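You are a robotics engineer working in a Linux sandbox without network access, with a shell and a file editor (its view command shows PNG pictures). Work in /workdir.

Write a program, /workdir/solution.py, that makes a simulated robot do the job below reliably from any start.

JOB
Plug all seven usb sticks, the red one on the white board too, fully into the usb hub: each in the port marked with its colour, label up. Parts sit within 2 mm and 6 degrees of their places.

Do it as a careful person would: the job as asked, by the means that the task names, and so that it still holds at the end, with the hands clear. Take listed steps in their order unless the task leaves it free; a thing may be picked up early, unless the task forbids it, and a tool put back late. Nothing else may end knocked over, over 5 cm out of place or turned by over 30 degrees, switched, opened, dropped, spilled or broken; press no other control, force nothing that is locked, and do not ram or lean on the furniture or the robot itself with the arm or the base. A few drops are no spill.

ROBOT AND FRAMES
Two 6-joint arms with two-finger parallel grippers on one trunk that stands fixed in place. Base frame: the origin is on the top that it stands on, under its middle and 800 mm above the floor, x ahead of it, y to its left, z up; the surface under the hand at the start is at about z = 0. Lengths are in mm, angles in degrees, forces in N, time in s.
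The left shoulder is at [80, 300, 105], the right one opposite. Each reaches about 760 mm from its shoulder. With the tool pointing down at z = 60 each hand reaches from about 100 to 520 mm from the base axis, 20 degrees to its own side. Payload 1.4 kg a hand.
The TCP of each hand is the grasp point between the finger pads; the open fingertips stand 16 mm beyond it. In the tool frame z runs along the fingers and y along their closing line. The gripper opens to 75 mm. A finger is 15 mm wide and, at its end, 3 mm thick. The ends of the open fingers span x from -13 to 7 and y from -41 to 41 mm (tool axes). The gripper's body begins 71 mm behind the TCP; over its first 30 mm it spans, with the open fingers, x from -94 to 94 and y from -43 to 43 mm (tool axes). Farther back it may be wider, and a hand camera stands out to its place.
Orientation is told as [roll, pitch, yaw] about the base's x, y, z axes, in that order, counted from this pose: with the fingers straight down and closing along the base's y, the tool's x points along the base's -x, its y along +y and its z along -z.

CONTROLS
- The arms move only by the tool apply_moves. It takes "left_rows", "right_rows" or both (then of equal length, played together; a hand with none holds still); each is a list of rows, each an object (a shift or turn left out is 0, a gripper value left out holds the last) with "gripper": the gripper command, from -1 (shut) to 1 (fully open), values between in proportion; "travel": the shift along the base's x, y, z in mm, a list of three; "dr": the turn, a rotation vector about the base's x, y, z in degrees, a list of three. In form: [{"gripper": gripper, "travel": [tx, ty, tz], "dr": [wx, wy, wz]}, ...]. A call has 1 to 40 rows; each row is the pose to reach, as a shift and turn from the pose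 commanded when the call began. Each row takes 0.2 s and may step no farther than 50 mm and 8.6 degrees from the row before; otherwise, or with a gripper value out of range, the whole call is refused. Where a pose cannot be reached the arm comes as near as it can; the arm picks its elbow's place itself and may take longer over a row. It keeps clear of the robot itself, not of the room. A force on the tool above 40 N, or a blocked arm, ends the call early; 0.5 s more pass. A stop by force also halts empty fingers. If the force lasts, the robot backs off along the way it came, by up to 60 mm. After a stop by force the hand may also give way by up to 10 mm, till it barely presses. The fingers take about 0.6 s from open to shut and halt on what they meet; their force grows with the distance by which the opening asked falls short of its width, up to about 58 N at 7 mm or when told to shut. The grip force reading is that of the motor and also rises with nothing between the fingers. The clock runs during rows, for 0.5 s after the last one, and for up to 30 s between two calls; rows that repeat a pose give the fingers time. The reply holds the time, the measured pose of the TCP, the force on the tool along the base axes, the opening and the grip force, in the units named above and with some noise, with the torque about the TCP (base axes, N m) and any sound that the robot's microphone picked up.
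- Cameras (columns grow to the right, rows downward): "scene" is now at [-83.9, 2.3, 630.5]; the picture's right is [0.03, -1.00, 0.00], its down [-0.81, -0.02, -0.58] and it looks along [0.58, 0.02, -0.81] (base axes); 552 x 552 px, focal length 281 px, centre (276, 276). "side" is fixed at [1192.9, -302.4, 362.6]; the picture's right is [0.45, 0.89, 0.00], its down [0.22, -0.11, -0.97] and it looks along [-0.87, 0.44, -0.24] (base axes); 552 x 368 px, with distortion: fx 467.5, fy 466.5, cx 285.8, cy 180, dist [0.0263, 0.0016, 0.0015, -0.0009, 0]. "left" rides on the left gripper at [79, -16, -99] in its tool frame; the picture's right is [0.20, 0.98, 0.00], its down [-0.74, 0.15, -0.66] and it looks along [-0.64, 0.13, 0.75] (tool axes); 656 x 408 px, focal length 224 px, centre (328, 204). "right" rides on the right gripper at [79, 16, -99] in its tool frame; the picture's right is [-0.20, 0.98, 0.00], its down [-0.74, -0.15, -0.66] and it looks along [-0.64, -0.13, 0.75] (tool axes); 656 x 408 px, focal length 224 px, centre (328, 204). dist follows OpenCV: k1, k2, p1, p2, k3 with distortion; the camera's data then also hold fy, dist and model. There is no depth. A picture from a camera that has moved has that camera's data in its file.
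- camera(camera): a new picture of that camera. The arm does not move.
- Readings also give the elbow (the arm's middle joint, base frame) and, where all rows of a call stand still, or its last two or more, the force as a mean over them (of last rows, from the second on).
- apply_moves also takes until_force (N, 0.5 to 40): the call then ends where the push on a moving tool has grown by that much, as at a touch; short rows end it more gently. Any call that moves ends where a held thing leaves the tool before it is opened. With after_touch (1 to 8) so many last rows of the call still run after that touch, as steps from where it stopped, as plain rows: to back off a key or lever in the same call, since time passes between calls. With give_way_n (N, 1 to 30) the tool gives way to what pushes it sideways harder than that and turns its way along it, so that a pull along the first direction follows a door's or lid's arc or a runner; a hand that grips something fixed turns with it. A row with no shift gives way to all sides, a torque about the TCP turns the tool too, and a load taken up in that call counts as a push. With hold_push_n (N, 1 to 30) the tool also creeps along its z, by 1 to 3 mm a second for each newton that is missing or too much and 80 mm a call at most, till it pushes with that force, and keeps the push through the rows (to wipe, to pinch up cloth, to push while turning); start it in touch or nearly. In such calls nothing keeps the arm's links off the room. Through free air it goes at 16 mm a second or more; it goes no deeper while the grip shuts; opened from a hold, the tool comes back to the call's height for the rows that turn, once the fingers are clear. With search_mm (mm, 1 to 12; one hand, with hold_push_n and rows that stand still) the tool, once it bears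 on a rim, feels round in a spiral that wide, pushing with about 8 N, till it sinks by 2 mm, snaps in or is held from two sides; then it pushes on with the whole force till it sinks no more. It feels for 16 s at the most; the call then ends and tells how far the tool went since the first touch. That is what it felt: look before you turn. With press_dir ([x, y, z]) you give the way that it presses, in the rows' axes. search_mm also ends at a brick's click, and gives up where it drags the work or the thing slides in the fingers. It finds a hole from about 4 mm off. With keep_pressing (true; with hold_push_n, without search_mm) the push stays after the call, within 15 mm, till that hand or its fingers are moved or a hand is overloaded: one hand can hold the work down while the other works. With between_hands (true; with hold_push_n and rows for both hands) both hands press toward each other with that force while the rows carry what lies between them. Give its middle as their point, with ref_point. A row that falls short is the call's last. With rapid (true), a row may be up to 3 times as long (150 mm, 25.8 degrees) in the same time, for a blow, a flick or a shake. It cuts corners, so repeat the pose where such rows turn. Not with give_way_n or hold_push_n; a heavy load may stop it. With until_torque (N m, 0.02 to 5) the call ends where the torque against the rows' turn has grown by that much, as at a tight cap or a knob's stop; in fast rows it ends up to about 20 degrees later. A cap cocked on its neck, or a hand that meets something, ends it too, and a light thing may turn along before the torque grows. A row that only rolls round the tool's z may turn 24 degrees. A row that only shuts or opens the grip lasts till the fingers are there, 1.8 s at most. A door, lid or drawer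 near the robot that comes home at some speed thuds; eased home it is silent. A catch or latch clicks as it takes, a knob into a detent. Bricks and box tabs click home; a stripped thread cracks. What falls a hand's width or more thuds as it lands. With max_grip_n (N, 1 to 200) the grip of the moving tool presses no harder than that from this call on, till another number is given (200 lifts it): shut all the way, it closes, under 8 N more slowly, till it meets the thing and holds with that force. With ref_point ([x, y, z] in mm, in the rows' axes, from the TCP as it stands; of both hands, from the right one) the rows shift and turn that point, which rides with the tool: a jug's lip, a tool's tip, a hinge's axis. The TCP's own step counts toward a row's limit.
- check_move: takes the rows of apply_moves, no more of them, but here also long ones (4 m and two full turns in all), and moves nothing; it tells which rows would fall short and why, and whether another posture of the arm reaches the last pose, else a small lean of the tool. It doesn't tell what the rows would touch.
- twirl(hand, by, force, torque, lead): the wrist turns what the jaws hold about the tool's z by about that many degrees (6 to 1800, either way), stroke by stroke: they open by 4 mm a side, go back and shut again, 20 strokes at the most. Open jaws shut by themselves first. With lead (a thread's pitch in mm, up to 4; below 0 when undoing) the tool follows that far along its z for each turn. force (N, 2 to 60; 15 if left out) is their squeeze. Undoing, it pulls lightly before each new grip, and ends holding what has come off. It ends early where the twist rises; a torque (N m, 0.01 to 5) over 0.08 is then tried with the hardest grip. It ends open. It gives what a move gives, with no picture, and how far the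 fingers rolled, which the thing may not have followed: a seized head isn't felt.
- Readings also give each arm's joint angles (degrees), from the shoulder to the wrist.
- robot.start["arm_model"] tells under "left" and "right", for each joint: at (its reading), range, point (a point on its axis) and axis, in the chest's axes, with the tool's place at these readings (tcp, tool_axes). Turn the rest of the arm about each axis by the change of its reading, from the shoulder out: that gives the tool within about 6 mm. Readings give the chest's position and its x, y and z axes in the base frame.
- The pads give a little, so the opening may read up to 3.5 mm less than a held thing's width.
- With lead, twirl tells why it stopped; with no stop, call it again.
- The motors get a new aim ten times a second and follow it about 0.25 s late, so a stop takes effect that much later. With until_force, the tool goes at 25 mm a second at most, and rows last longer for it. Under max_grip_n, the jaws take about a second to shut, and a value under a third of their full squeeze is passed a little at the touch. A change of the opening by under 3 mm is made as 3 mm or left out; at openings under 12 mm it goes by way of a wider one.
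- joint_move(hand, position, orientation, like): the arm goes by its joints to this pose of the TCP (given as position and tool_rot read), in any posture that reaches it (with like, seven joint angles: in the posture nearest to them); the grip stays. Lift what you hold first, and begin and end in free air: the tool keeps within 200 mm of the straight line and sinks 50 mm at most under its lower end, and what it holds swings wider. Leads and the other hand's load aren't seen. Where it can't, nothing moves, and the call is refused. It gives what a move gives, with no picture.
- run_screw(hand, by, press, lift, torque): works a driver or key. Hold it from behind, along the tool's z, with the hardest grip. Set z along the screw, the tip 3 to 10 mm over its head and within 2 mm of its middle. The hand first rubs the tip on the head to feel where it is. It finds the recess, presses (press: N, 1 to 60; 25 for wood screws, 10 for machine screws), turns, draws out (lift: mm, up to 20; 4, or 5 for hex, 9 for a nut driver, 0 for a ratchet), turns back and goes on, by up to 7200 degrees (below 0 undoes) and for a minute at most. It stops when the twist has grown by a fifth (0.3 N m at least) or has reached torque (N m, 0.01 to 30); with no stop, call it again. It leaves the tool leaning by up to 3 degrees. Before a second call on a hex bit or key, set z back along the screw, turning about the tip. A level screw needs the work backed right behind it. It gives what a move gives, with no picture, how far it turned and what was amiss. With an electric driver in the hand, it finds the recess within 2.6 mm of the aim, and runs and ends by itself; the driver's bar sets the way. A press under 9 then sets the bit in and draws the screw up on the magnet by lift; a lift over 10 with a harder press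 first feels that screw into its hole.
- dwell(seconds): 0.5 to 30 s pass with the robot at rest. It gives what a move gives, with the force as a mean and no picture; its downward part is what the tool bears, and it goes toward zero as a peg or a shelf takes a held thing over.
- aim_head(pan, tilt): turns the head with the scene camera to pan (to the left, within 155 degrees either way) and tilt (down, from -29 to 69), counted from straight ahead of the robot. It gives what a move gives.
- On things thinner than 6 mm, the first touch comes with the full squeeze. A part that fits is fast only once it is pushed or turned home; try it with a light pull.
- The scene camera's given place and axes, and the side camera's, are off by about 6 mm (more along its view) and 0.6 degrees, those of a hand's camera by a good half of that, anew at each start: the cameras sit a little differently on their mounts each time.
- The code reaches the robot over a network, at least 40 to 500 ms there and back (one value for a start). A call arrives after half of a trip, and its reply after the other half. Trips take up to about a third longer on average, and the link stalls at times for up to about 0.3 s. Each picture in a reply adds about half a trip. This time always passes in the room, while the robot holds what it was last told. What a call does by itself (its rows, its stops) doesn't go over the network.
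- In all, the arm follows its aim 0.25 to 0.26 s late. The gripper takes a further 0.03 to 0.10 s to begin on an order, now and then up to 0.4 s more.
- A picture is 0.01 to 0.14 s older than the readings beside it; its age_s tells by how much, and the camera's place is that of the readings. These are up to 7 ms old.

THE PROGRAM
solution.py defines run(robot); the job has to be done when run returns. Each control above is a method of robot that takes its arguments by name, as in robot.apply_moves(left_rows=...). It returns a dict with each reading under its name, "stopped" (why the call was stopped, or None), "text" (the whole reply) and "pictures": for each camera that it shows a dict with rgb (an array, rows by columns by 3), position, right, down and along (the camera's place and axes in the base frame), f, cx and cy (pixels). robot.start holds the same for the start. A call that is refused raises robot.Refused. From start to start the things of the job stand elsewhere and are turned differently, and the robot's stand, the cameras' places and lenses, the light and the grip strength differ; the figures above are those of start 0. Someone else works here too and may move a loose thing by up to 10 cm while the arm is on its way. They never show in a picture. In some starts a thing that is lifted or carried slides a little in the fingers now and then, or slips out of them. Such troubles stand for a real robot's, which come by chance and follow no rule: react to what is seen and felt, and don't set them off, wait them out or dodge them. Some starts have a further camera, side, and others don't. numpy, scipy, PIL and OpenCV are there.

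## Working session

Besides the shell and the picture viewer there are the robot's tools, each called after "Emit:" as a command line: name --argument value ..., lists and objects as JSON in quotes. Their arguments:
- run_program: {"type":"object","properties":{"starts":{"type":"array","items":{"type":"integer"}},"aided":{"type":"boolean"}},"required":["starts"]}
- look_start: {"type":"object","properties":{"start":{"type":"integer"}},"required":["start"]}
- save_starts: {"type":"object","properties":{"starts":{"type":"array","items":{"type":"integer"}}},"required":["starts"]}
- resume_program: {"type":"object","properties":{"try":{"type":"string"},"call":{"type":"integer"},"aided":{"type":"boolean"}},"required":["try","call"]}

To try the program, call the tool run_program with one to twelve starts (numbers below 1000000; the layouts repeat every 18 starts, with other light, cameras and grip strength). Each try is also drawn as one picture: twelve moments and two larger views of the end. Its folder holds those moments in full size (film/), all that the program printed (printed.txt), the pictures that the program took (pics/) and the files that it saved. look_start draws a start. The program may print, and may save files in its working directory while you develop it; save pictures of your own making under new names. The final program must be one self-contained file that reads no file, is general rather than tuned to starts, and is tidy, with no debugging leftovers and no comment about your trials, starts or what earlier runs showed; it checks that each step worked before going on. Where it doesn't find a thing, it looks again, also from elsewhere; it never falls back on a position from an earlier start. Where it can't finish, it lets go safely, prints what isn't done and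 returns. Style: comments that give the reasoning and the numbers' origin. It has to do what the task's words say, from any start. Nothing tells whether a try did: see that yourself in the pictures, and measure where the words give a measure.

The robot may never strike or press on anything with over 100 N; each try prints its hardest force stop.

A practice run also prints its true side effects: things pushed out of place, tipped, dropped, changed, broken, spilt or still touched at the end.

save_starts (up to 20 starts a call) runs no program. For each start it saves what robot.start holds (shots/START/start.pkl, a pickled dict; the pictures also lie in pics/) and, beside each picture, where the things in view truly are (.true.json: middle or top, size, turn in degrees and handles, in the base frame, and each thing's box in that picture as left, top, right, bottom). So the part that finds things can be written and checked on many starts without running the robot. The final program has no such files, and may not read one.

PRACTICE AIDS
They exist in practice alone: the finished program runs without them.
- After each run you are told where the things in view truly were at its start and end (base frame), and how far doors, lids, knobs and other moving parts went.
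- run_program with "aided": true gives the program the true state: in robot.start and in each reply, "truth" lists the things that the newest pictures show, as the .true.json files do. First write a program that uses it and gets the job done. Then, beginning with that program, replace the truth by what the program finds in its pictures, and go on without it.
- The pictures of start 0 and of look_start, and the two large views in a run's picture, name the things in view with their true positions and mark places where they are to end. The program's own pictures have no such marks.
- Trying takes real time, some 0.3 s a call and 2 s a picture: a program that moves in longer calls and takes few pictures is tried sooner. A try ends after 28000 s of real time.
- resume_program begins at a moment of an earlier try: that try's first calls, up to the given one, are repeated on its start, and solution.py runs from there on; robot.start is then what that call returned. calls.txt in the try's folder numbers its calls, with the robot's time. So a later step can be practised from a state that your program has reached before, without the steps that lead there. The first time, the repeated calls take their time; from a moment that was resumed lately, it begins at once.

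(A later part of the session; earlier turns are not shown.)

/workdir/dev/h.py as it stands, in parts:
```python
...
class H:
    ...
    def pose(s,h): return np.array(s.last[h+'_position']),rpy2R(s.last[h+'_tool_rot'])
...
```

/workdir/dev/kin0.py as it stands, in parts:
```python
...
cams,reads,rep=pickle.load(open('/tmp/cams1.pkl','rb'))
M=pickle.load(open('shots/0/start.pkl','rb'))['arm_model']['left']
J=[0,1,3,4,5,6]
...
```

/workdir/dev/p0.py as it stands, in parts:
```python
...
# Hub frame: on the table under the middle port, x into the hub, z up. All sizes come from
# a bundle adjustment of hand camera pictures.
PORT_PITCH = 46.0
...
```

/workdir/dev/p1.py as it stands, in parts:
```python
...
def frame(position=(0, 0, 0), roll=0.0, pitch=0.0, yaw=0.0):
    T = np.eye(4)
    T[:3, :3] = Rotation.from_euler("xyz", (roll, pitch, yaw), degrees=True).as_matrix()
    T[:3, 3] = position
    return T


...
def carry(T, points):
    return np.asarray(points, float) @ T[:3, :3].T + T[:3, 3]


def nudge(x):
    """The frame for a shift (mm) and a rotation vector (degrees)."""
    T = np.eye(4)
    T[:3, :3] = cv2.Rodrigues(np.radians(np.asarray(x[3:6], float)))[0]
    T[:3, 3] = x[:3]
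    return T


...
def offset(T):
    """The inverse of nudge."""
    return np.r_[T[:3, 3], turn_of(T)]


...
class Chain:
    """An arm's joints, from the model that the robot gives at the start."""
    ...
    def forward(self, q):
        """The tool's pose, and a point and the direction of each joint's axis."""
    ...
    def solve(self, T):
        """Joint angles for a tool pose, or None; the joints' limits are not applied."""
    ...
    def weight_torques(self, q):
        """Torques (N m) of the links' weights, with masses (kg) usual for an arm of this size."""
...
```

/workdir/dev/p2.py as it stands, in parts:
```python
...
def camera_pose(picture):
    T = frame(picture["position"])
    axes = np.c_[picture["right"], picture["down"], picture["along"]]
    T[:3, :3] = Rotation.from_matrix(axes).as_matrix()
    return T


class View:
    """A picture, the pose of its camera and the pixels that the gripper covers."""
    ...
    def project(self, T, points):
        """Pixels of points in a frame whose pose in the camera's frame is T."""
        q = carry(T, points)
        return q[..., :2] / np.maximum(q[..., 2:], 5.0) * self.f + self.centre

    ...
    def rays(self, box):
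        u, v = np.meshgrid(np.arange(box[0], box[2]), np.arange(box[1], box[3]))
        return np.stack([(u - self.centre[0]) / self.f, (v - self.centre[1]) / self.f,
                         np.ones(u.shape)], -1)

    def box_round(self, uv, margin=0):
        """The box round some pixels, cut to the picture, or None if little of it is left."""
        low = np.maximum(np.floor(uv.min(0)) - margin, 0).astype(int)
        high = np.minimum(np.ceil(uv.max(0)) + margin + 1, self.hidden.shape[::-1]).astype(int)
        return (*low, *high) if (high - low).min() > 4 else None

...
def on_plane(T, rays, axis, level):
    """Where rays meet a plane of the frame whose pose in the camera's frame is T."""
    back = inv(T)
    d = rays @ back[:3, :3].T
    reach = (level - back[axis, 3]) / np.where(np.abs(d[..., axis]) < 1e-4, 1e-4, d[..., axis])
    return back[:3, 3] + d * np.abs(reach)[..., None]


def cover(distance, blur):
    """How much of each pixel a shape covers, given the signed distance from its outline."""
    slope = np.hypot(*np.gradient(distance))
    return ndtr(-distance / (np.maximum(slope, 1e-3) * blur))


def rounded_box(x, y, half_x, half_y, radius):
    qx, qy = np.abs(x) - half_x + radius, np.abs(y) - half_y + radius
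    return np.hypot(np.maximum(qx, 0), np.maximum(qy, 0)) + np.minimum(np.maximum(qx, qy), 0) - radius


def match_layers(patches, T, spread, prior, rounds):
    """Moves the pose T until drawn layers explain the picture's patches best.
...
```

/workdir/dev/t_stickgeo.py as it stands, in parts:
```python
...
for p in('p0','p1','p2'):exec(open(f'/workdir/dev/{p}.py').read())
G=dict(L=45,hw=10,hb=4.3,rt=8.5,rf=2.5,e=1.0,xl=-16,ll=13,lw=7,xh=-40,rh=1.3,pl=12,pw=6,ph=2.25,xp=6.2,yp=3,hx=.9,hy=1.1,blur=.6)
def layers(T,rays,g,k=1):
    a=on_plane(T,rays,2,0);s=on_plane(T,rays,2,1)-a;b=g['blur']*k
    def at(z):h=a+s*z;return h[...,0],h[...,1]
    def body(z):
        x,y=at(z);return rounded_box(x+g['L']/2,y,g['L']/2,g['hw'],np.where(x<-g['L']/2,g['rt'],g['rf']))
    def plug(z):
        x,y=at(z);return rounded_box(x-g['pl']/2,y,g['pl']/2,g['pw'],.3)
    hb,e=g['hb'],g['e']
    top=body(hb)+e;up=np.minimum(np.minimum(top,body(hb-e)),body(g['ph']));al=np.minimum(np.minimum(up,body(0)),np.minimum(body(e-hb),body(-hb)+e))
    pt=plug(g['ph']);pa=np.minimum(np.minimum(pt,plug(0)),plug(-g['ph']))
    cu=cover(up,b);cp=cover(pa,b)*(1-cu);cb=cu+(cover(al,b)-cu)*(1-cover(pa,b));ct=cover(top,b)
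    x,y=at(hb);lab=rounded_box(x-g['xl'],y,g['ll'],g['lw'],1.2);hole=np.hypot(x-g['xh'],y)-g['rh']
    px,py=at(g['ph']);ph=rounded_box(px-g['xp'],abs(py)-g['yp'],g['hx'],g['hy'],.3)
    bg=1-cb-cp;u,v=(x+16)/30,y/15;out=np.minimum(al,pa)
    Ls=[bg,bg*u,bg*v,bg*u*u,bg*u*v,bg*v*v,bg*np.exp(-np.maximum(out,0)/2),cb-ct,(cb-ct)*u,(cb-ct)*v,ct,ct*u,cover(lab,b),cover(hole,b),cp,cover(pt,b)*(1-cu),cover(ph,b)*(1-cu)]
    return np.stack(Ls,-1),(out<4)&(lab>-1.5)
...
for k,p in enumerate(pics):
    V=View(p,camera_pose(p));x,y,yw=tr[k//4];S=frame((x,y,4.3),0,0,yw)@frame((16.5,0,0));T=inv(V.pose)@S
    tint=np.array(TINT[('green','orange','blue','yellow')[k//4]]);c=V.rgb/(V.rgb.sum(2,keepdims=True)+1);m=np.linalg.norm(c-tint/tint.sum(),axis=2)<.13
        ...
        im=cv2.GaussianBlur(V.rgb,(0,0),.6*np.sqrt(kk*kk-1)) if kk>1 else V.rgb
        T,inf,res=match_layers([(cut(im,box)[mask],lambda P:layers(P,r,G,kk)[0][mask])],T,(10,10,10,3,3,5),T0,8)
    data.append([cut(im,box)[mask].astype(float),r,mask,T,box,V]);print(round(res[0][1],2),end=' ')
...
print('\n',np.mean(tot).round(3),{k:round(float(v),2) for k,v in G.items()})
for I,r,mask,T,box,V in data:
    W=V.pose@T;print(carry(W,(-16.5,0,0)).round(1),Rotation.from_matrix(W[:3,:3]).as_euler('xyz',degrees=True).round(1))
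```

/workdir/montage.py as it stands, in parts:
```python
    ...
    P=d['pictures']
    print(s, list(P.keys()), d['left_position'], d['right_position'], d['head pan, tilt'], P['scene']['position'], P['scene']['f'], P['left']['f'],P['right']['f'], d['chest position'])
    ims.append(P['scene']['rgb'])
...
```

View /tmp/m.png

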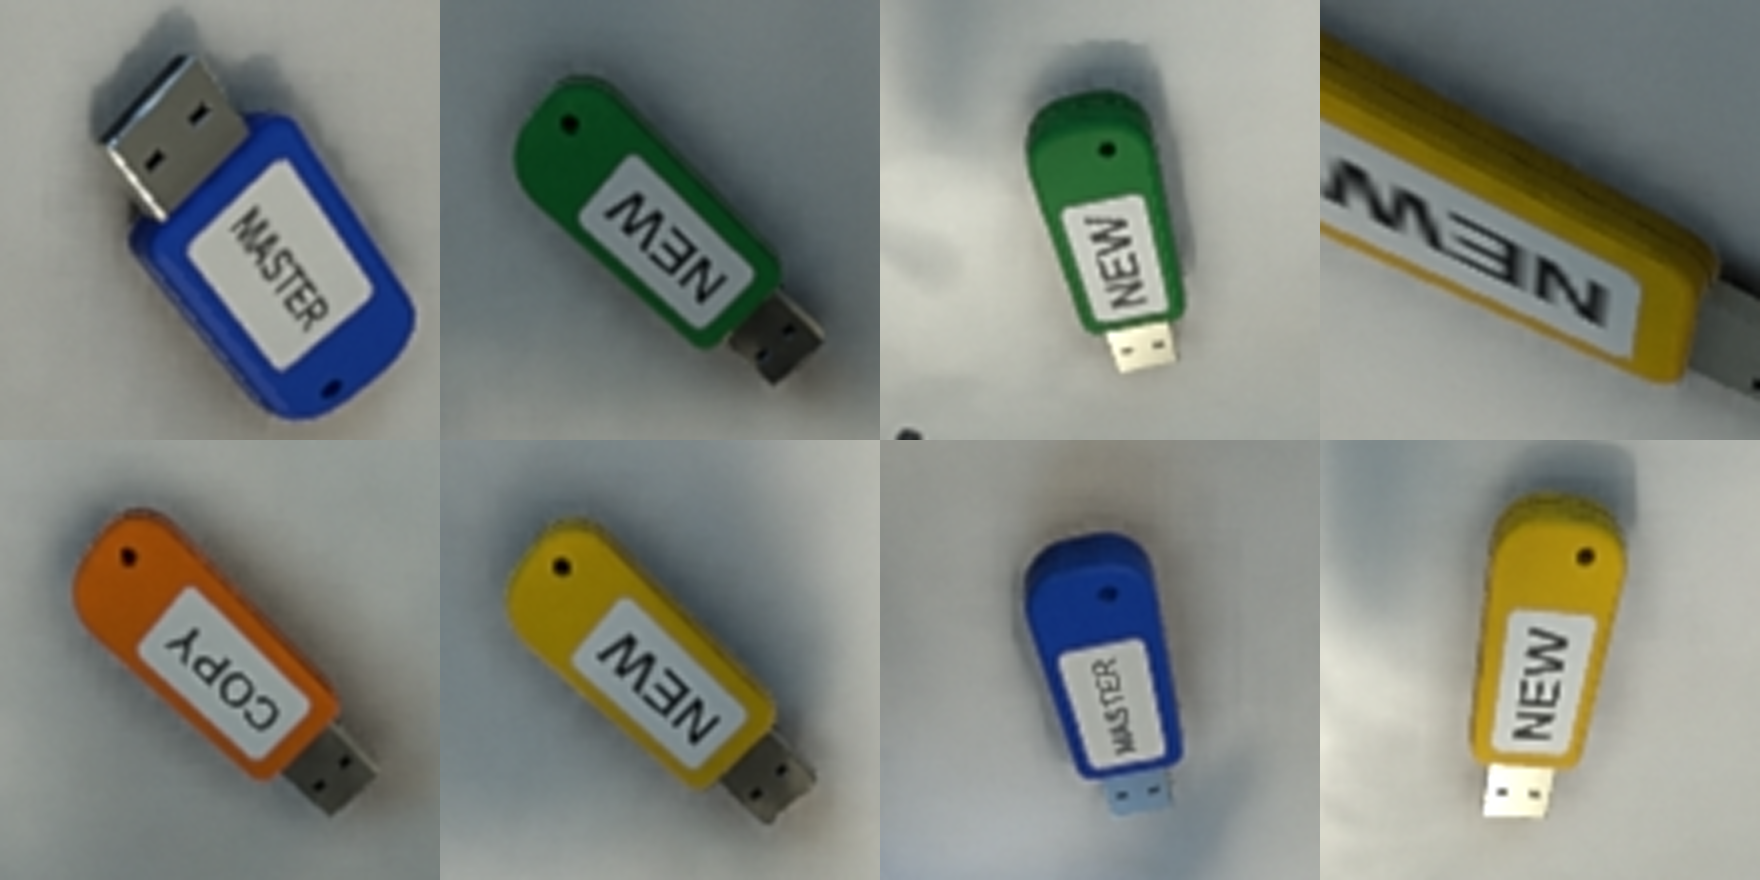

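```bash
cd /workdir; python3 - <<'E'
s=open('dev/t_stickgeo.py').read()
s=s.replace("xl=-16,ll=13,lw=7,xh=-40,rh=1.3","xl=-15,ll=12,lw=7,xh=-39.5,yh=4,rh=1.3")
s=s.replace("hole=np.hypot(x-g['xh'],y)","hole=np.hypot(x-g['xh'],y-g['yh'])")
s=s.replace("T,(10,10,10,3,3,5),T0,8)","T,(10,10,10,.3,.3,5) if kk>1 else (10,10,10,1,1,5),T0,10)")
s=s.replace("frame((x,y,4.3),0,0,yw)@frame((16.5,0,0))","frame((x,y,4.3),0,0,yw+0)@frame((16.5,0,0))")
s+='''
o=[]
for I,r,mask,T,box,V in data:
    B,m=layers(T,r,G);c=np.linalg.pinv(B[mask])@I;im=cut(V.rgb,box);mo=np.where(mask[...,None],B@c,im)
    p=np.hstack([im,mo]);p=cv2.resize(np.clip(p,0,255).astype(np.uint8),None,fx=2.2,fy=2.2,interpolation=cv2.INTER_CUBIC)[:260,:440];o.append(np.pad(p,((0,260-p.shape[0]),(0,440-p.shape[1]),(0,0))))
cv2.imwrite('/tmp/m.png',np.vstack([np.hstack(o[i:i+4]) for i in range(0,16,4)])[...,::-1])
'''
open('dev/t_stickgeo.py','w').write(s)
E
time python3 dev/t_stickgeo.py
```

```text
0.55 0.46 0.58 0.52 0.46 0.44 0.53 0.49 0.47 0.3 0.5 0.5 0.44 0.46 0.54 0.47 
 0.347 {'L': 45.0, 'hw': 10.05, 'hb': 3.78, 'rt': 7.84, 'rf': 0.46, 'e': 0.18, 'xl': -15.67, 'll': 13.71, 'lw': 7.49, 'xh': -39.82, 'yh': 3.4, 'rh': 1.2, 'pl': 14.97, 'pw': 6.43, 'ph': 2.25, 'xp': 5.71, 'yp': 3.15, 'hx': 1.93, 'hy': 3.18, 'blur': 0.77}
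[ 265.8 -185.9  -18.3] [ -2.3   7.1 117.1]
[ 263.6 -182.3  -10.4] [ -1.2   2.3 116.5]
[ 268.4 -188.1   -8.5] [  4.8  -6.  119.3]
[ 257.3 -190.   -13.3] [  3.3   9.5 121.1]
[ 401.8 -112.   -13.5] [-2.4  3.9 73.6]
[ 404.4 -108.6   -7.2] [ 0.5  2.8 73.3]
[ 402.6 -115.4   -8.4] [ 4.  -5.4 75.4]
[ 397.2 -108.4   -9.8] [ 0.8  3.6 75.7]
[ 169.5 -190.1  -14.7] [ -2.6   1.8 -55.7]
[ 172.4 -193.4   -5.9] [  1.5  -4.3 -54.4]
[ 169.  -190.2   -5.6] [  3.1  -1.3 -55. ]
[ 176.9 -186.3   -9.4] [  1.5   4.7 -53.6]
[ 472.8 -212.8   -8.8] [  2.9  -2.6 109.3]
[ 471.8 -210.6   -9.1] [  0.3   4.5 108. ]
[ 475.9 -213.8   -9. ] [  1.6  -4.4 110.1]
[ 466.6 -214.   -10. ] [ -0.3   4.7 109.8]
real	0m33.115s
user	1m2.085s
sys	0m0.383s
```

View /tmp/m.png

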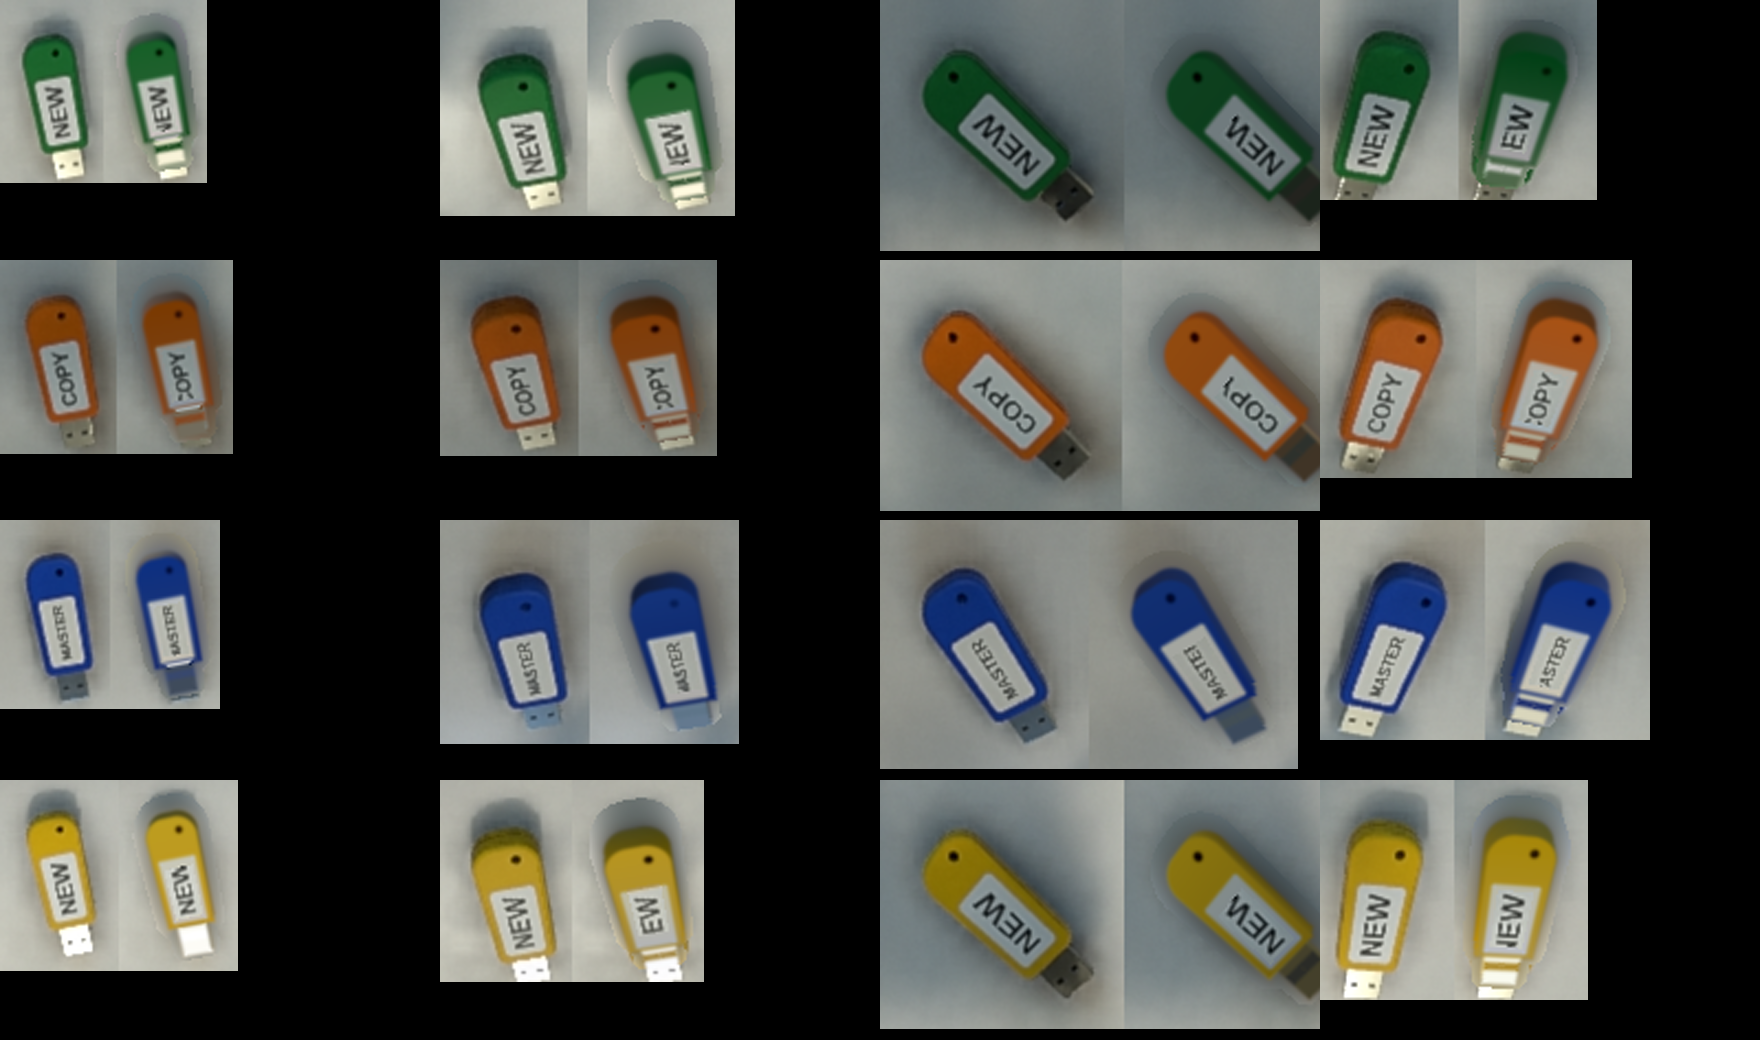

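```bash
cd /workdir; cat > /tmp/z.py <<'E'
import cv2,numpy as np,json,glob
o=[]
for s in range(18):
  for c in('left','right'):
    T=json.load(open(f'shots/{s}/pics/000_{c}.true.json'))['things'];im=cv2.imread(f'shots/{s}/pics/000_{c}.png')
    for t in T:
        if t['name']=='usb stick' and 'box' in t:
            b=t['box'];sz=max(b[2]-b[0],b[3]-b[1])
            if sz>40 or t['centre'][2]>10 and sz>28:
                u,v=(b[0]+b[2])//2,(b[1]+b[3])//2;i=cv2.copyMakeBorder(im,60,60,60,60,0)
                p=cv2.resize(i[v+60-45:v+60+45,u+60-45:u+60+45],None,fx=2,fy=2,interpolation=cv2.INTER_CUBIC);cv2.putText(p,f'{s}{c[0]}',(3,14),0,.5,(0,255,255));o.append(p)
print(len(o))
while len(o)%10:o.append(o[0]*0)
cv2.imwrite('/tmp/m.png',np.vstack([np.hstack(o[i:i+10]) for i in range(0,len(o),10)]))
E
python3 /tmp/z.py
```

```text
79
```

View /tmp/m.png

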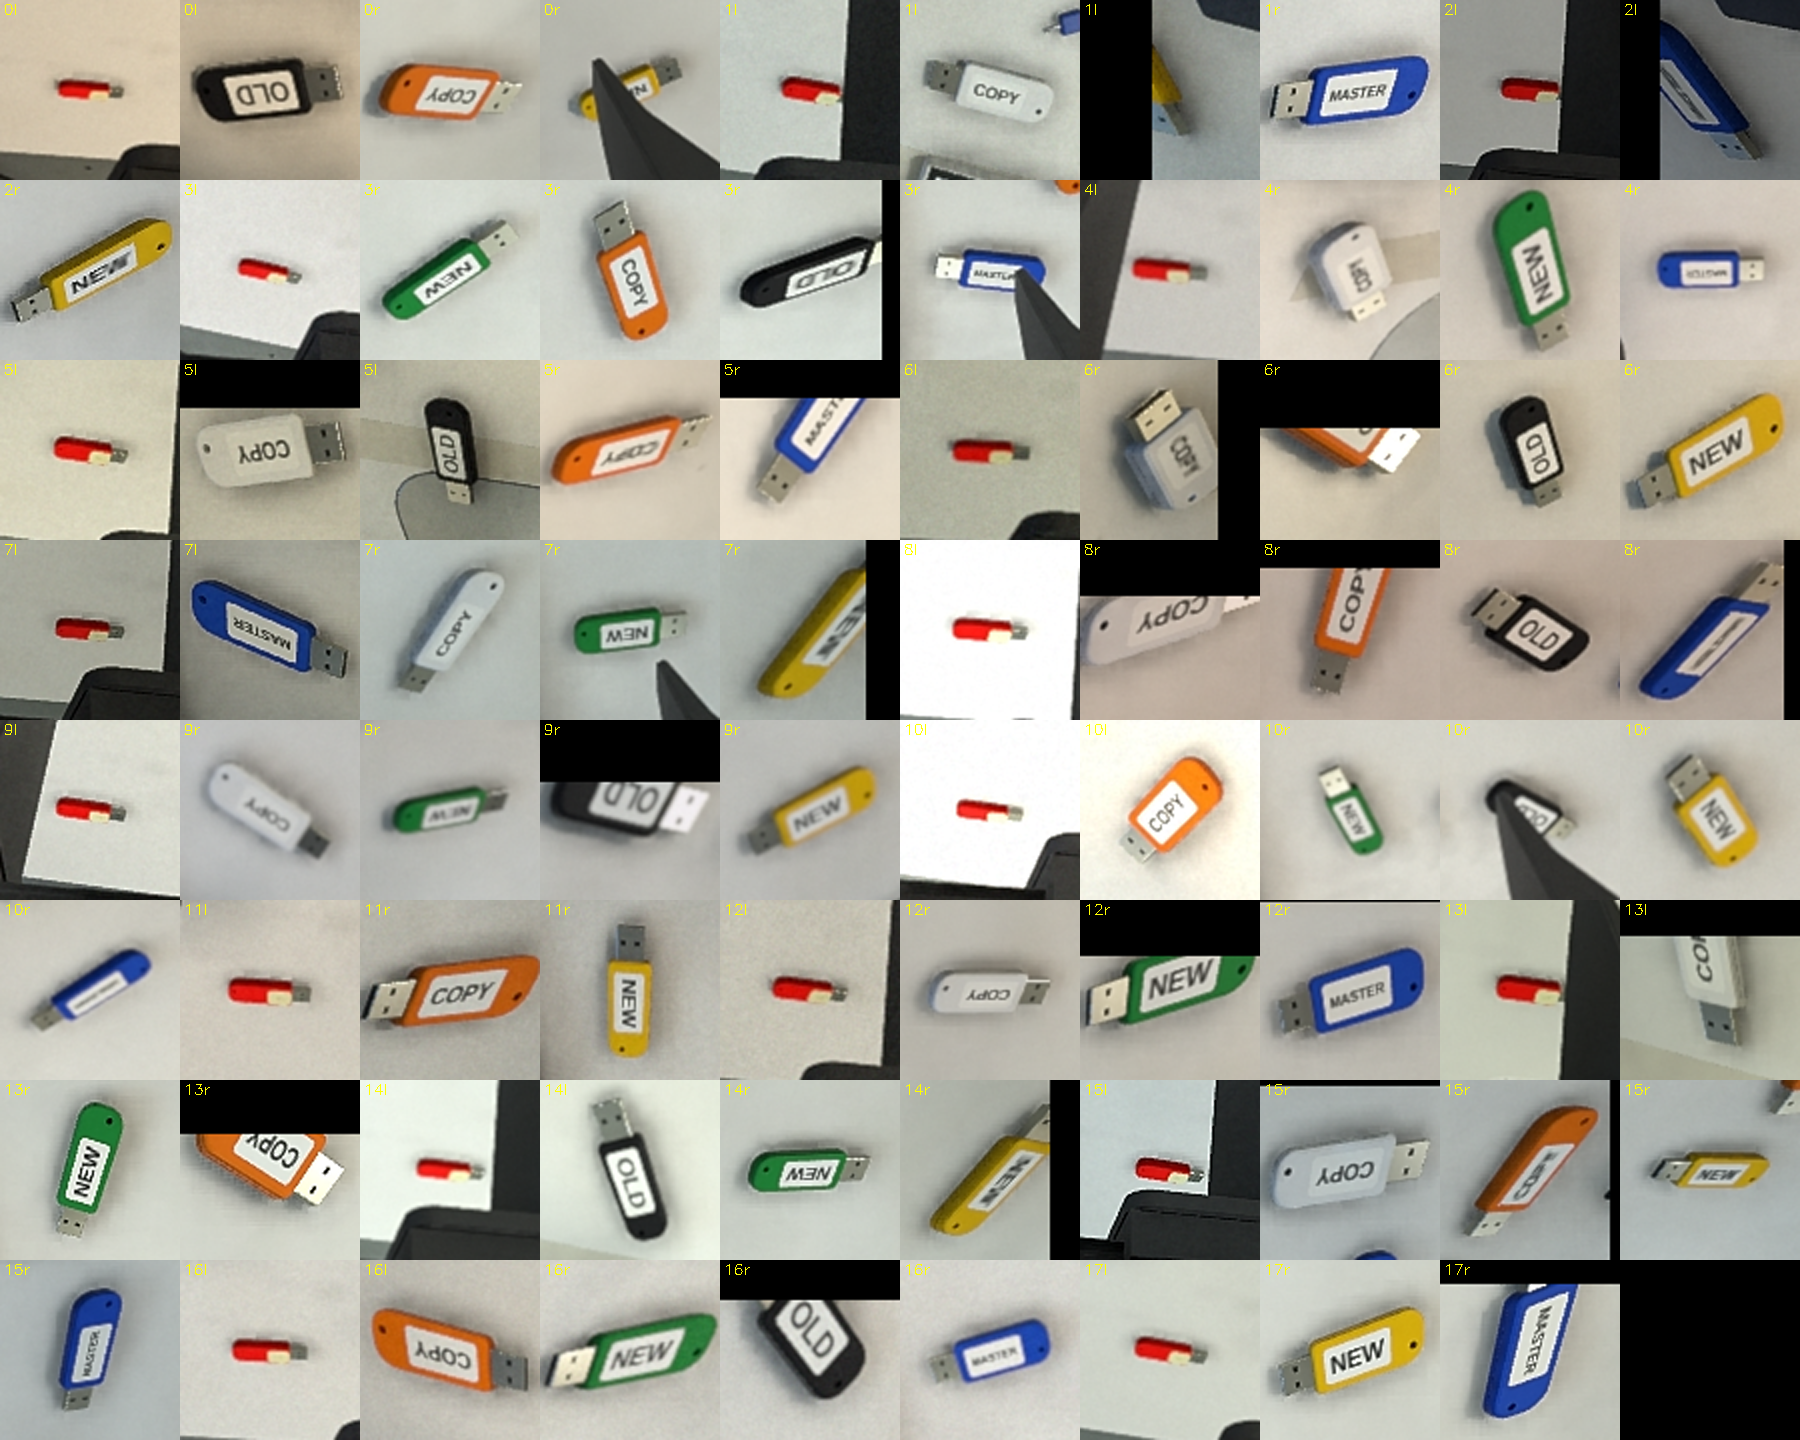

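```bash
cd /workdir
cat > dev/t_stickgeo.py <<'E'
# bundle adjustment of the stick's drawing
import os;os.environ['OPENBLAS_NUM_THREADS']='1'
import pickle,sys,json
for p in('p0','p1','p2'):exec(open(f'/workdir/dev/{p}.py').read())
G=dict(L=45,hw=10,hb=4.3,rt=8.,rf=2.,e=.7,xl=-15.5,ll=13,lw=7.3,xh=-39.8,yh=3.4,rh=1.2,pl=12,pw=6,ph=2.25,xp=6.,yp=3,hx=.9,hy=1.1,blur=.6)
def layers(T,rays,g,k=1):
    a=on_plane(T,rays,2,0);s=on_plane(T,rays,2,1)-a;b=g['blur']*k
    def at(z):h=a+s*z;return h[...,0],h[...,1]
    def body(z):
        x,y=at(z);return rounded_box(x+g['L']/2,y,g['L']/2,g['hw'],np.where(x<-g['L']/2,g['rt'],g['rf']))
    def plug(z):
        x,y=at(z);return rounded_box(x-g['pl']/2,y,g['pl']/2,g['pw'],.3)
    hb,e=g['hb'],g['e']
    top=body(hb)+e;up=np.minimum(np.minimum(top,body(hb-e)),body(g['ph']));al=np.minimum(np.minimum(up,body(0)),np.minimum(body(e-hb),body(-hb)+e))
    pt=plug(g['ph']);pa=np.minimum(np.minimum(pt,plug(0)),plug(-g['ph']))
    cu=cover(up,b);cp=cover(pa,b)*(1-cu);cb=cu+(cover(al,b)-cu)*(1-cover(pa,b));ct=cover(top,b)
    x,y=at(hb);lab=rounded_box(x-g['xl'],y,g['ll'],g['lw'],1.2);hole=np.hypot(x-g['xh'],y-g['yh'])-g['rh']
    txt=rounded_box(x-g['xl'],y,10,3.2,1)
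    px,py=at(g['ph']);ph=rounded_box(px-g['xp'],abs(py)-g['yp'],g['hx'],g['hy'],.3)
    bg=1-cb-cp;u,v=(x+16)/30,y/15;out=np.minimum(al,pa)
    if k>1: return np.stack([bg,bg*u,bg*v,cb,cover(lab,b),cover(txt,b),cp],-1),out<3+k
    Ls=[bg,bg*u,bg*v,bg*u*u,bg*u*v,bg*v*v,bg*np.exp(-np.maximum(out,0)/2),cb-ct,(cb-ct)*u,(cb-ct)*v,ct,ct*u,cover(lab,b),cover(hole,b),cp,cover(pt,b)*(1-cu),cover(ph,b)*(1-cu)]
    return np.stack(Ls,-1),(out<4)&(txt>1.8)
L=pickle.load(open('runs/004_start0/log.pkl','rb'))
pics=[o['pictures']['right'] for n,k,o in L if n=='camera:stick']
tr=[(270,-193,118),(402,-118,74),(169,-187,-55),(476,-218,109)]
data=[];vis=[]
def boxof(V,T): return V.box_round(V.project(T,[(a,b,c) for a in(-51,18) for b in(-16,16) for c in(-5,5)]))
for k,p in enumerate(pics):
    V=View(p,camera_pose(p));x,y,yw=tr[k//4];S=frame((x,y,-6),0,0,yw)@frame((16.5,0,0));T=inv(V.pose)@S
    tint=np.array(TINT[('green','orange','blue','yellow')[k//4]])
    box=boxof(V,T);B,m=layers(T,V.rays(box),G,2);tm=B[...,0,None]*.85+B[...,3,None]*tint+B[...,4,None]*(1-tint)-B[...,5,None]*.3+B[...,6,None]*.7
    r=40;sc=cv2.matchTemplate(cut(cv2.copyMakeBorder(V.rgb,r,r,r,r,1),np.array(box)+(0,0,2*r,2*r)),tm.astype('f'),cv2.TM_CCOEFF_NORMED)
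    T[:2,3]+=(np.array(cv2.minMaxLoc(sc)[3])-r)/V.f*T[2,3]
    T0=T
    for kk in(4,3,2,1,1,1):
        box=boxof(V,T);r=V.rays(box);mask=layers(T,r,G,kk)[1]
        im=cv2.GaussianBlur(V.rgb,(0,0),.6*np.sqrt(kk*kk-1)) if kk>1 else V.rgb
        T,inf,res=match_layers([(cut(im,box)[mask],lambda P:layers(P,r,G,kk)[0][mask])],T,(10,10,10,.3,.3,5) if kk>1 else (10,10,10,3,3,5),T0,5)
    data.append([cut(im,box)[mask].astype(float),r,mask,T,box,V]);print(round(sc.max(),2),round(res[0][1],2),end=' | ')
keys=[k for k in G if k not in('L','ph')]
for it in range(8):
    H=np.eye(len(keys))*1e-3;bb=np.zeros(len(keys));back=[];tot=[]
    for I,r,mask,T,*_ in data:
        B=layers(T,r,G)[0][mask];S=np.linalg.pinv(B);c=S@I;rest=(I-B@c);sc=I.std(0).mean();tot.append(rest.std()/sc);J=[]
        for s in .02*np.eye(6):J.append(layers(T@nudge(s),r,G)[0][mask])
        for k in keys:J.append(layers(T,r,{**G,k:G[k]+.02})[0][mask])
        J=np.array([((d:=(j-B)@c/.02)-B@(S@d)).ravel() for j in J])/sc;rest=rest.ravel()/sc;w=1/(1+(rest/.3)**2)
        A=(J*w)@J.T;g=(J*w)@rest;Ai=np.linalg.inv(A[:6,:6]);H+=A[6:,6:]-A[6:,:6]@Ai@A[:6,6:];bb+=g[6:]-A[6:,:6]@Ai@g[:6];back.append((Ai,A[:6,6:],g[:6]))
    d=np.linalg.solve(H,bb)
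    for k,v in zip(keys,d):G[k]+=v
    for D,(Ai,A,g) in zip(data,back):D[3]=D[3]@nudge(Ai@(g-A@d))
print('\n',np.mean(tot).round(3),{k:round(float(v),2) for k,v in G.items()})
for I,r,mask,T,box,V in data:
    W=V.pose@T;print(carry(W,(-16.5,0,0)).round(1),Rotation.from_matrix(W[:3,:3]).as_euler('xyz',degrees=True).round(1))
o=[]
for I,r,mask,T,box,V in data:
    B,m=layers(T,r,G);c=np.linalg.pinv(B[mask])@I;im=cut(V.rgb,box);mo=np.where(mask[...,None],B@c,im)
    p=np.hstack([im,mo]);p=cv2.resize(np.clip(p,0,255).astype(np.uint8),None,fx=2.2,fy=2.2,interpolation=cv2.INTER_CUBIC)[:260,:440];o.append(np.pad(p,((0,260-p.shape[0]),(0,440-p.shape[1]),(0,0))))
cv2.imwrite('/tmp/m.png',np.vstack([np.hstack(o[i:i+4]) for i in range(0,16,4)])[...,::-1])
E
time python3 dev/t_stickgeo.py
```

```text
0.83 0.19 | 0.84 0.24 | 0.76 0.38 | 0.82 0.24 | 0.8 0.27 | 0.78 0.3 | 0.72 0.39 | 0.8 0.4 | 0.84 0.23 | 0.86 0.3 | 0.86 0.24 | 0.82 0.3 | 0.67 0.3 | 0.65 0.29 | 0.64 0.4 | 0.67 0.27 | 
 0.194 {'L': 45.0, 'hw': 9.81, 'hb': 4.03, 'rt': 7.35, 'rf': 2.85, 'e': 0.52, 'xl': -17.15, 'll': 13.71, 'lw': 7.13, 'xh': -40.0, 'yh': 3.2, 'rh': 1.22, 'pl': 13.39, 'pw': 5.94, 'ph': 2.25, 'xp': 7.45, 'yp': 3.12, 'hx': 0.76, 'hy': 0.95, 'blur': 0.62}
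[ 265.5 -187.8   -6. ] [  2.2  -3.2 117.9]
[ 264.5 -186.7   -2.4] [  0.8  -1.6 117.5]
[ 267.4 -189.    -3.3] [  1.9  -4.2 118.8]
[ 261.5 -190.9   -2.7] [ -2.   -2.2 117. ]
[ 400.6 -112.6   -4.8] [ 2.1 -3.2 74.5]
[ 402.6 -111.3   -1. ] [ 1.1 -1.9 74.1]
[ 401.2 -115.3   -3.1] [ 1.2 -4.5 75.1]
[ 398.8 -112.2   -1.5] [-1.2 -2.1 73.8]
[ 169.6 -188.4   -4.9] [  1.3  -1.7 -55.4]
[ 170.4 -189.3   -0.4] [  1.   -0.4 -55. ]
[ 169.1 -188.6   -1.5] [  1.3  -1.  -55. ]
[ 172.6 -185.6   -1. ] [ -1.4  -0.7 -56. ]
[ 473.  -213.4   -6.2] [  0.   -3.8 108.8]
[ 471.8 -213.1   -2.9] [  1.2  -1.5 108.6]
[ 474.7 -214.6   -3.9] [ -1.5  -3.1 109.8]
[ 468.4 -214.8   -3.5] [ -1.3  -2.4 108. ]
real	0m30.073s
user	0m29.039s
sys	0m0.483s
```

View /tmp/m.png

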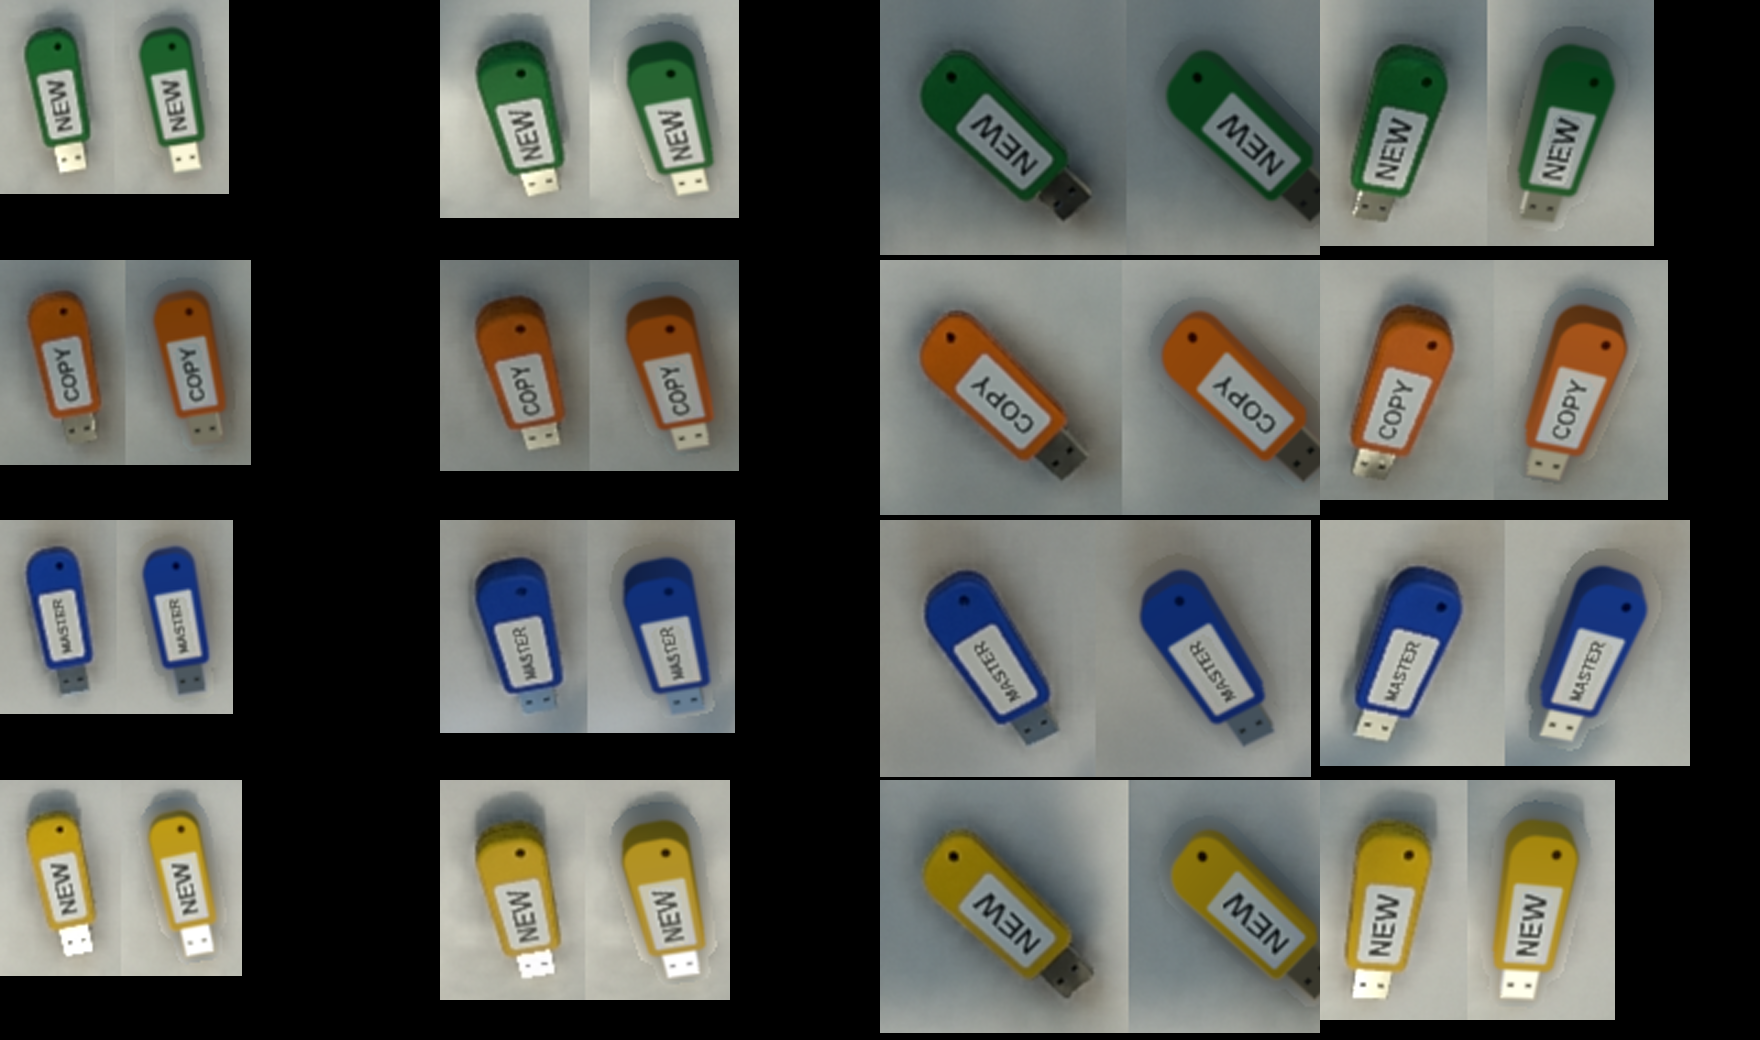

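```bash
cd /workdir; cat > dev/t_stickgeo2.py <<'E'
exec(open('/workdir/dev/t_stickgeo.py').read().split("keys=[k for k in G")[0].replace("xl=-15.5,ll=13,lw=7.3,xh=-39.8,yh=3.4,rh=1.2,pl=12","xl=-17,ll=13.7,lw=7.1,xh=-40,yh=3.2,rh=1.2,pl=13.3").replace("xp=6.,","xp=7.4,"))
st=L[0][2];ch=Chain(st['arm_model']['right'],np.array(st['chest position']))
qs=[];last=None
for n,k,o in L:
    if 'right_position' in o:last=o
    if n=='camera:stick':qs.append(np.array(last['right_joint angles'])[ch.used])
mount=inv(ch.forward(qs[0])[0])@camera_pose(pics[0]);taus=[ch.weight_torques(q) for q in qs]
print('\nmount',mount.round(3))
keys=list(G);keys.remove('ph')
def model(x,k):
    C=ch.forward(qs[k]+x[:6]+taus[k]*np.r_[0,x[12:15],x[14],0])[0]@mount@nudge(x[6:12]);j=k//4
    return inv(C)@frame((tr[j][0]+x[16+3*j],tr[j][1]+x[17+3*j],4.3+x[15]),0,0,tr[j][2]+x[18+3*j])@frame((16.5,0,0))
x=np.zeros(28);x0=x.copy();x0[12:15]=.13,.46,1.;sd=np.r_[[2]*6,[3]*3,[.35]*3,.1,.3,.5,.3,[.4,.4,.4]*4]
nk=len(keys);N=nk+28+96
for it in range(10):
    H=np.eye(N)*1e-6;b=np.zeros(N);tot=[];rs=[]
    for k,(I,r,mask,T,*_) in enumerate(data):
        B=layers(T,r,G)[0][mask];S=np.linalg.pinv(B);c=S@I;rest=(I-B@c);sc=rest.std()*6;tot.append(rest.std()/I.std(0).mean());J=[]
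        for s in .02*np.eye(6):J.append(layers(T@nudge(s),r,G)[0][mask])
        for kk in keys:J.append(layers(T,r,{**G,kk:G[kk]+.02})[0][mask])
        J=np.array([((d:=(j-B)@c/.02)-B@(S@d)).ravel() for j in J])/sc;rest=rest.ravel()/sc;w=1/(1+(rest/.4)**2)
        ix=np.r_[nk+28+6*k+np.arange(6),np.arange(nk)];H[np.ix_(ix,ix)]+=(J*w)@J.T;b[ix]+=(J*w)@rest
        W=1/np.array([.4]*3+[.15]*3);e=offset(inv(model(x,k))@T);rs.append(e)
        J=np.c_[np.array([(offset(inv(model(x+s,k))@T)-e)/.01 for s in .01*np.eye(28)]).T,np.eye(6)]*W[:,None]
        ix=np.r_[nk+np.arange(28),nk+28+6*k+np.arange(6)];H[np.ix_(ix,ix)]+=J.T@J;b[ix]-=J.T@(e*W)
    ix=nk+np.arange(28);H[ix,ix]+=1/sd**2;b[ix]-=(x-x0)/sd**2
    d=np.linalg.solve(H,b)
    for kk,v in zip(keys,d):G[kk]+=v
    x+=d[nk:nk+28]
    for k,D in enumerate(data):D[3]=D[3]@nudge(d[nk+28+6*k:][:6])
s=np.sqrt(np.diag(np.linalg.inv(H)))
print(np.mean(tot).round(3),{k:(round(float(G[k]),2),round(float(e),2)) for k,e in zip(keys,s)});print(x.round(2),s[nk:nk+28].round(2));print(np.round(rs,2))
E
time python3 dev/t_stickgeo2.py
```

```text
0.83 0.15 | 0.83 0.16 | 0.8 0.19 | 0.81 0.21 | 0.82 0.2 | 0.78 0.17 | 0.76 0.2 | 0.81 0.3 | 0.88 0.16 | 0.87 0.19 | 0.89 0.16 | 0.83 0.22 | 0.66 0.2 | 0.64 0.19 | 0.66 0.23 | 0.66 0.18 | 
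mount [[-2.0000e-01 -7.3800e-01 -6.4400e-01  7.8183e+01]
 [ 9.8000e-01 -1.5100e-01 -1.3100e-01  1.7359e+01]
 [-1.0000e-03 -6.5700e-01  7.5400e-01 -9.9304e+01]
 [ 0.0000e+00  0.0000e+00  0.0000e+00  1.0000e+00]]
0.196 {'L': (43.64, 0.22), 'hw': (9.45, 0.05), 'hb': (3.95, 0.05), 'rt': (7.2, 0.1), 'rf': (2.8, 0.16), 'e': (0.49, 0.04), 'xl': (-16.79, 0.09), 'll': (13.36, 0.07), 'lw': (6.8, 0.03), 'xh': (-38.98, 0.2), 'yh': (3.04, 0.05), 'rh': (1.16, 0.04), 'pl': (13.26, 0.11), 'pw': (5.68, 0.05), 'xp': (7.38, 0.09), 'yp': (2.99, 0.05), 'hx': (0.77, 0.06), 'hy': (0.93, 0.06), 'blur': (0.62, 0.01)}
[ 0.12 -0.05 -1.35 -0.21  0.45 -0.25 -2.85  1.18 -1.    0.15  0.04  0.13
 -0.    0.31  1.44 -0.15 -0.15  0.22 -0.04 -0.52 -0.34  0.39 -0.21  0.21
 -0.06  0.15 -0.22 -0.03] [0.07 0.21 0.65 0.19 0.08 0.38 0.81 0.81 0.9  0.13 0.24 0.27 0.02 0.15
 0.29 0.3  0.28 0.27 0.2  0.29 0.29 0.2  0.34 0.31 0.2  0.28 0.31 0.2 ]
[[-0.19 -0.06 -0.34  0.04 -0.01 -0.04]
 [ 0.32 -0.54 -0.38  0.04  0.11 -0.06]
 [ 0.4  -0.63  0.34  0.03 -0.04  0.1 ]
 [-0.26  1.26 -0.13 -0.08 -0.04 -0.01]
 [ 0.66  0.61  0.28  0.03 -0.    0.07]
 [-0.27  0.34  0.07  0.05 -0.08 -0.12]
 [-1.09  0.22 -0.03 -0.02 -0.06  0.02]
 [ 0.24 -0.76  0.25 -0.01 -0.07  0.06]
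 [ 0.37 -0.87 -0.21  0.03  0.05 -0.06]
 [-0.48  1.22  0.16  0.03  0.01  0.13]
 [-0.1  -0.45  0.18  0.05  0.02 -0.01]
 [-0.09  0.04  0.   -0.05  0.02 -0.07]
 [ 0.23 -0.67  0.25  0.01 -0.02  0.05]
 [-0.58 -0.7  -0.18  0.02 -0.01 -0.03]
 [ 0.24  0.34 -0.32 -0.04  0.03  0.08]
 [-0.14  0.96 -0.21 -0.04  0.03 -0.09]]
real	0m32.967s
user	0m32.026s
sys	0m0.425s
```

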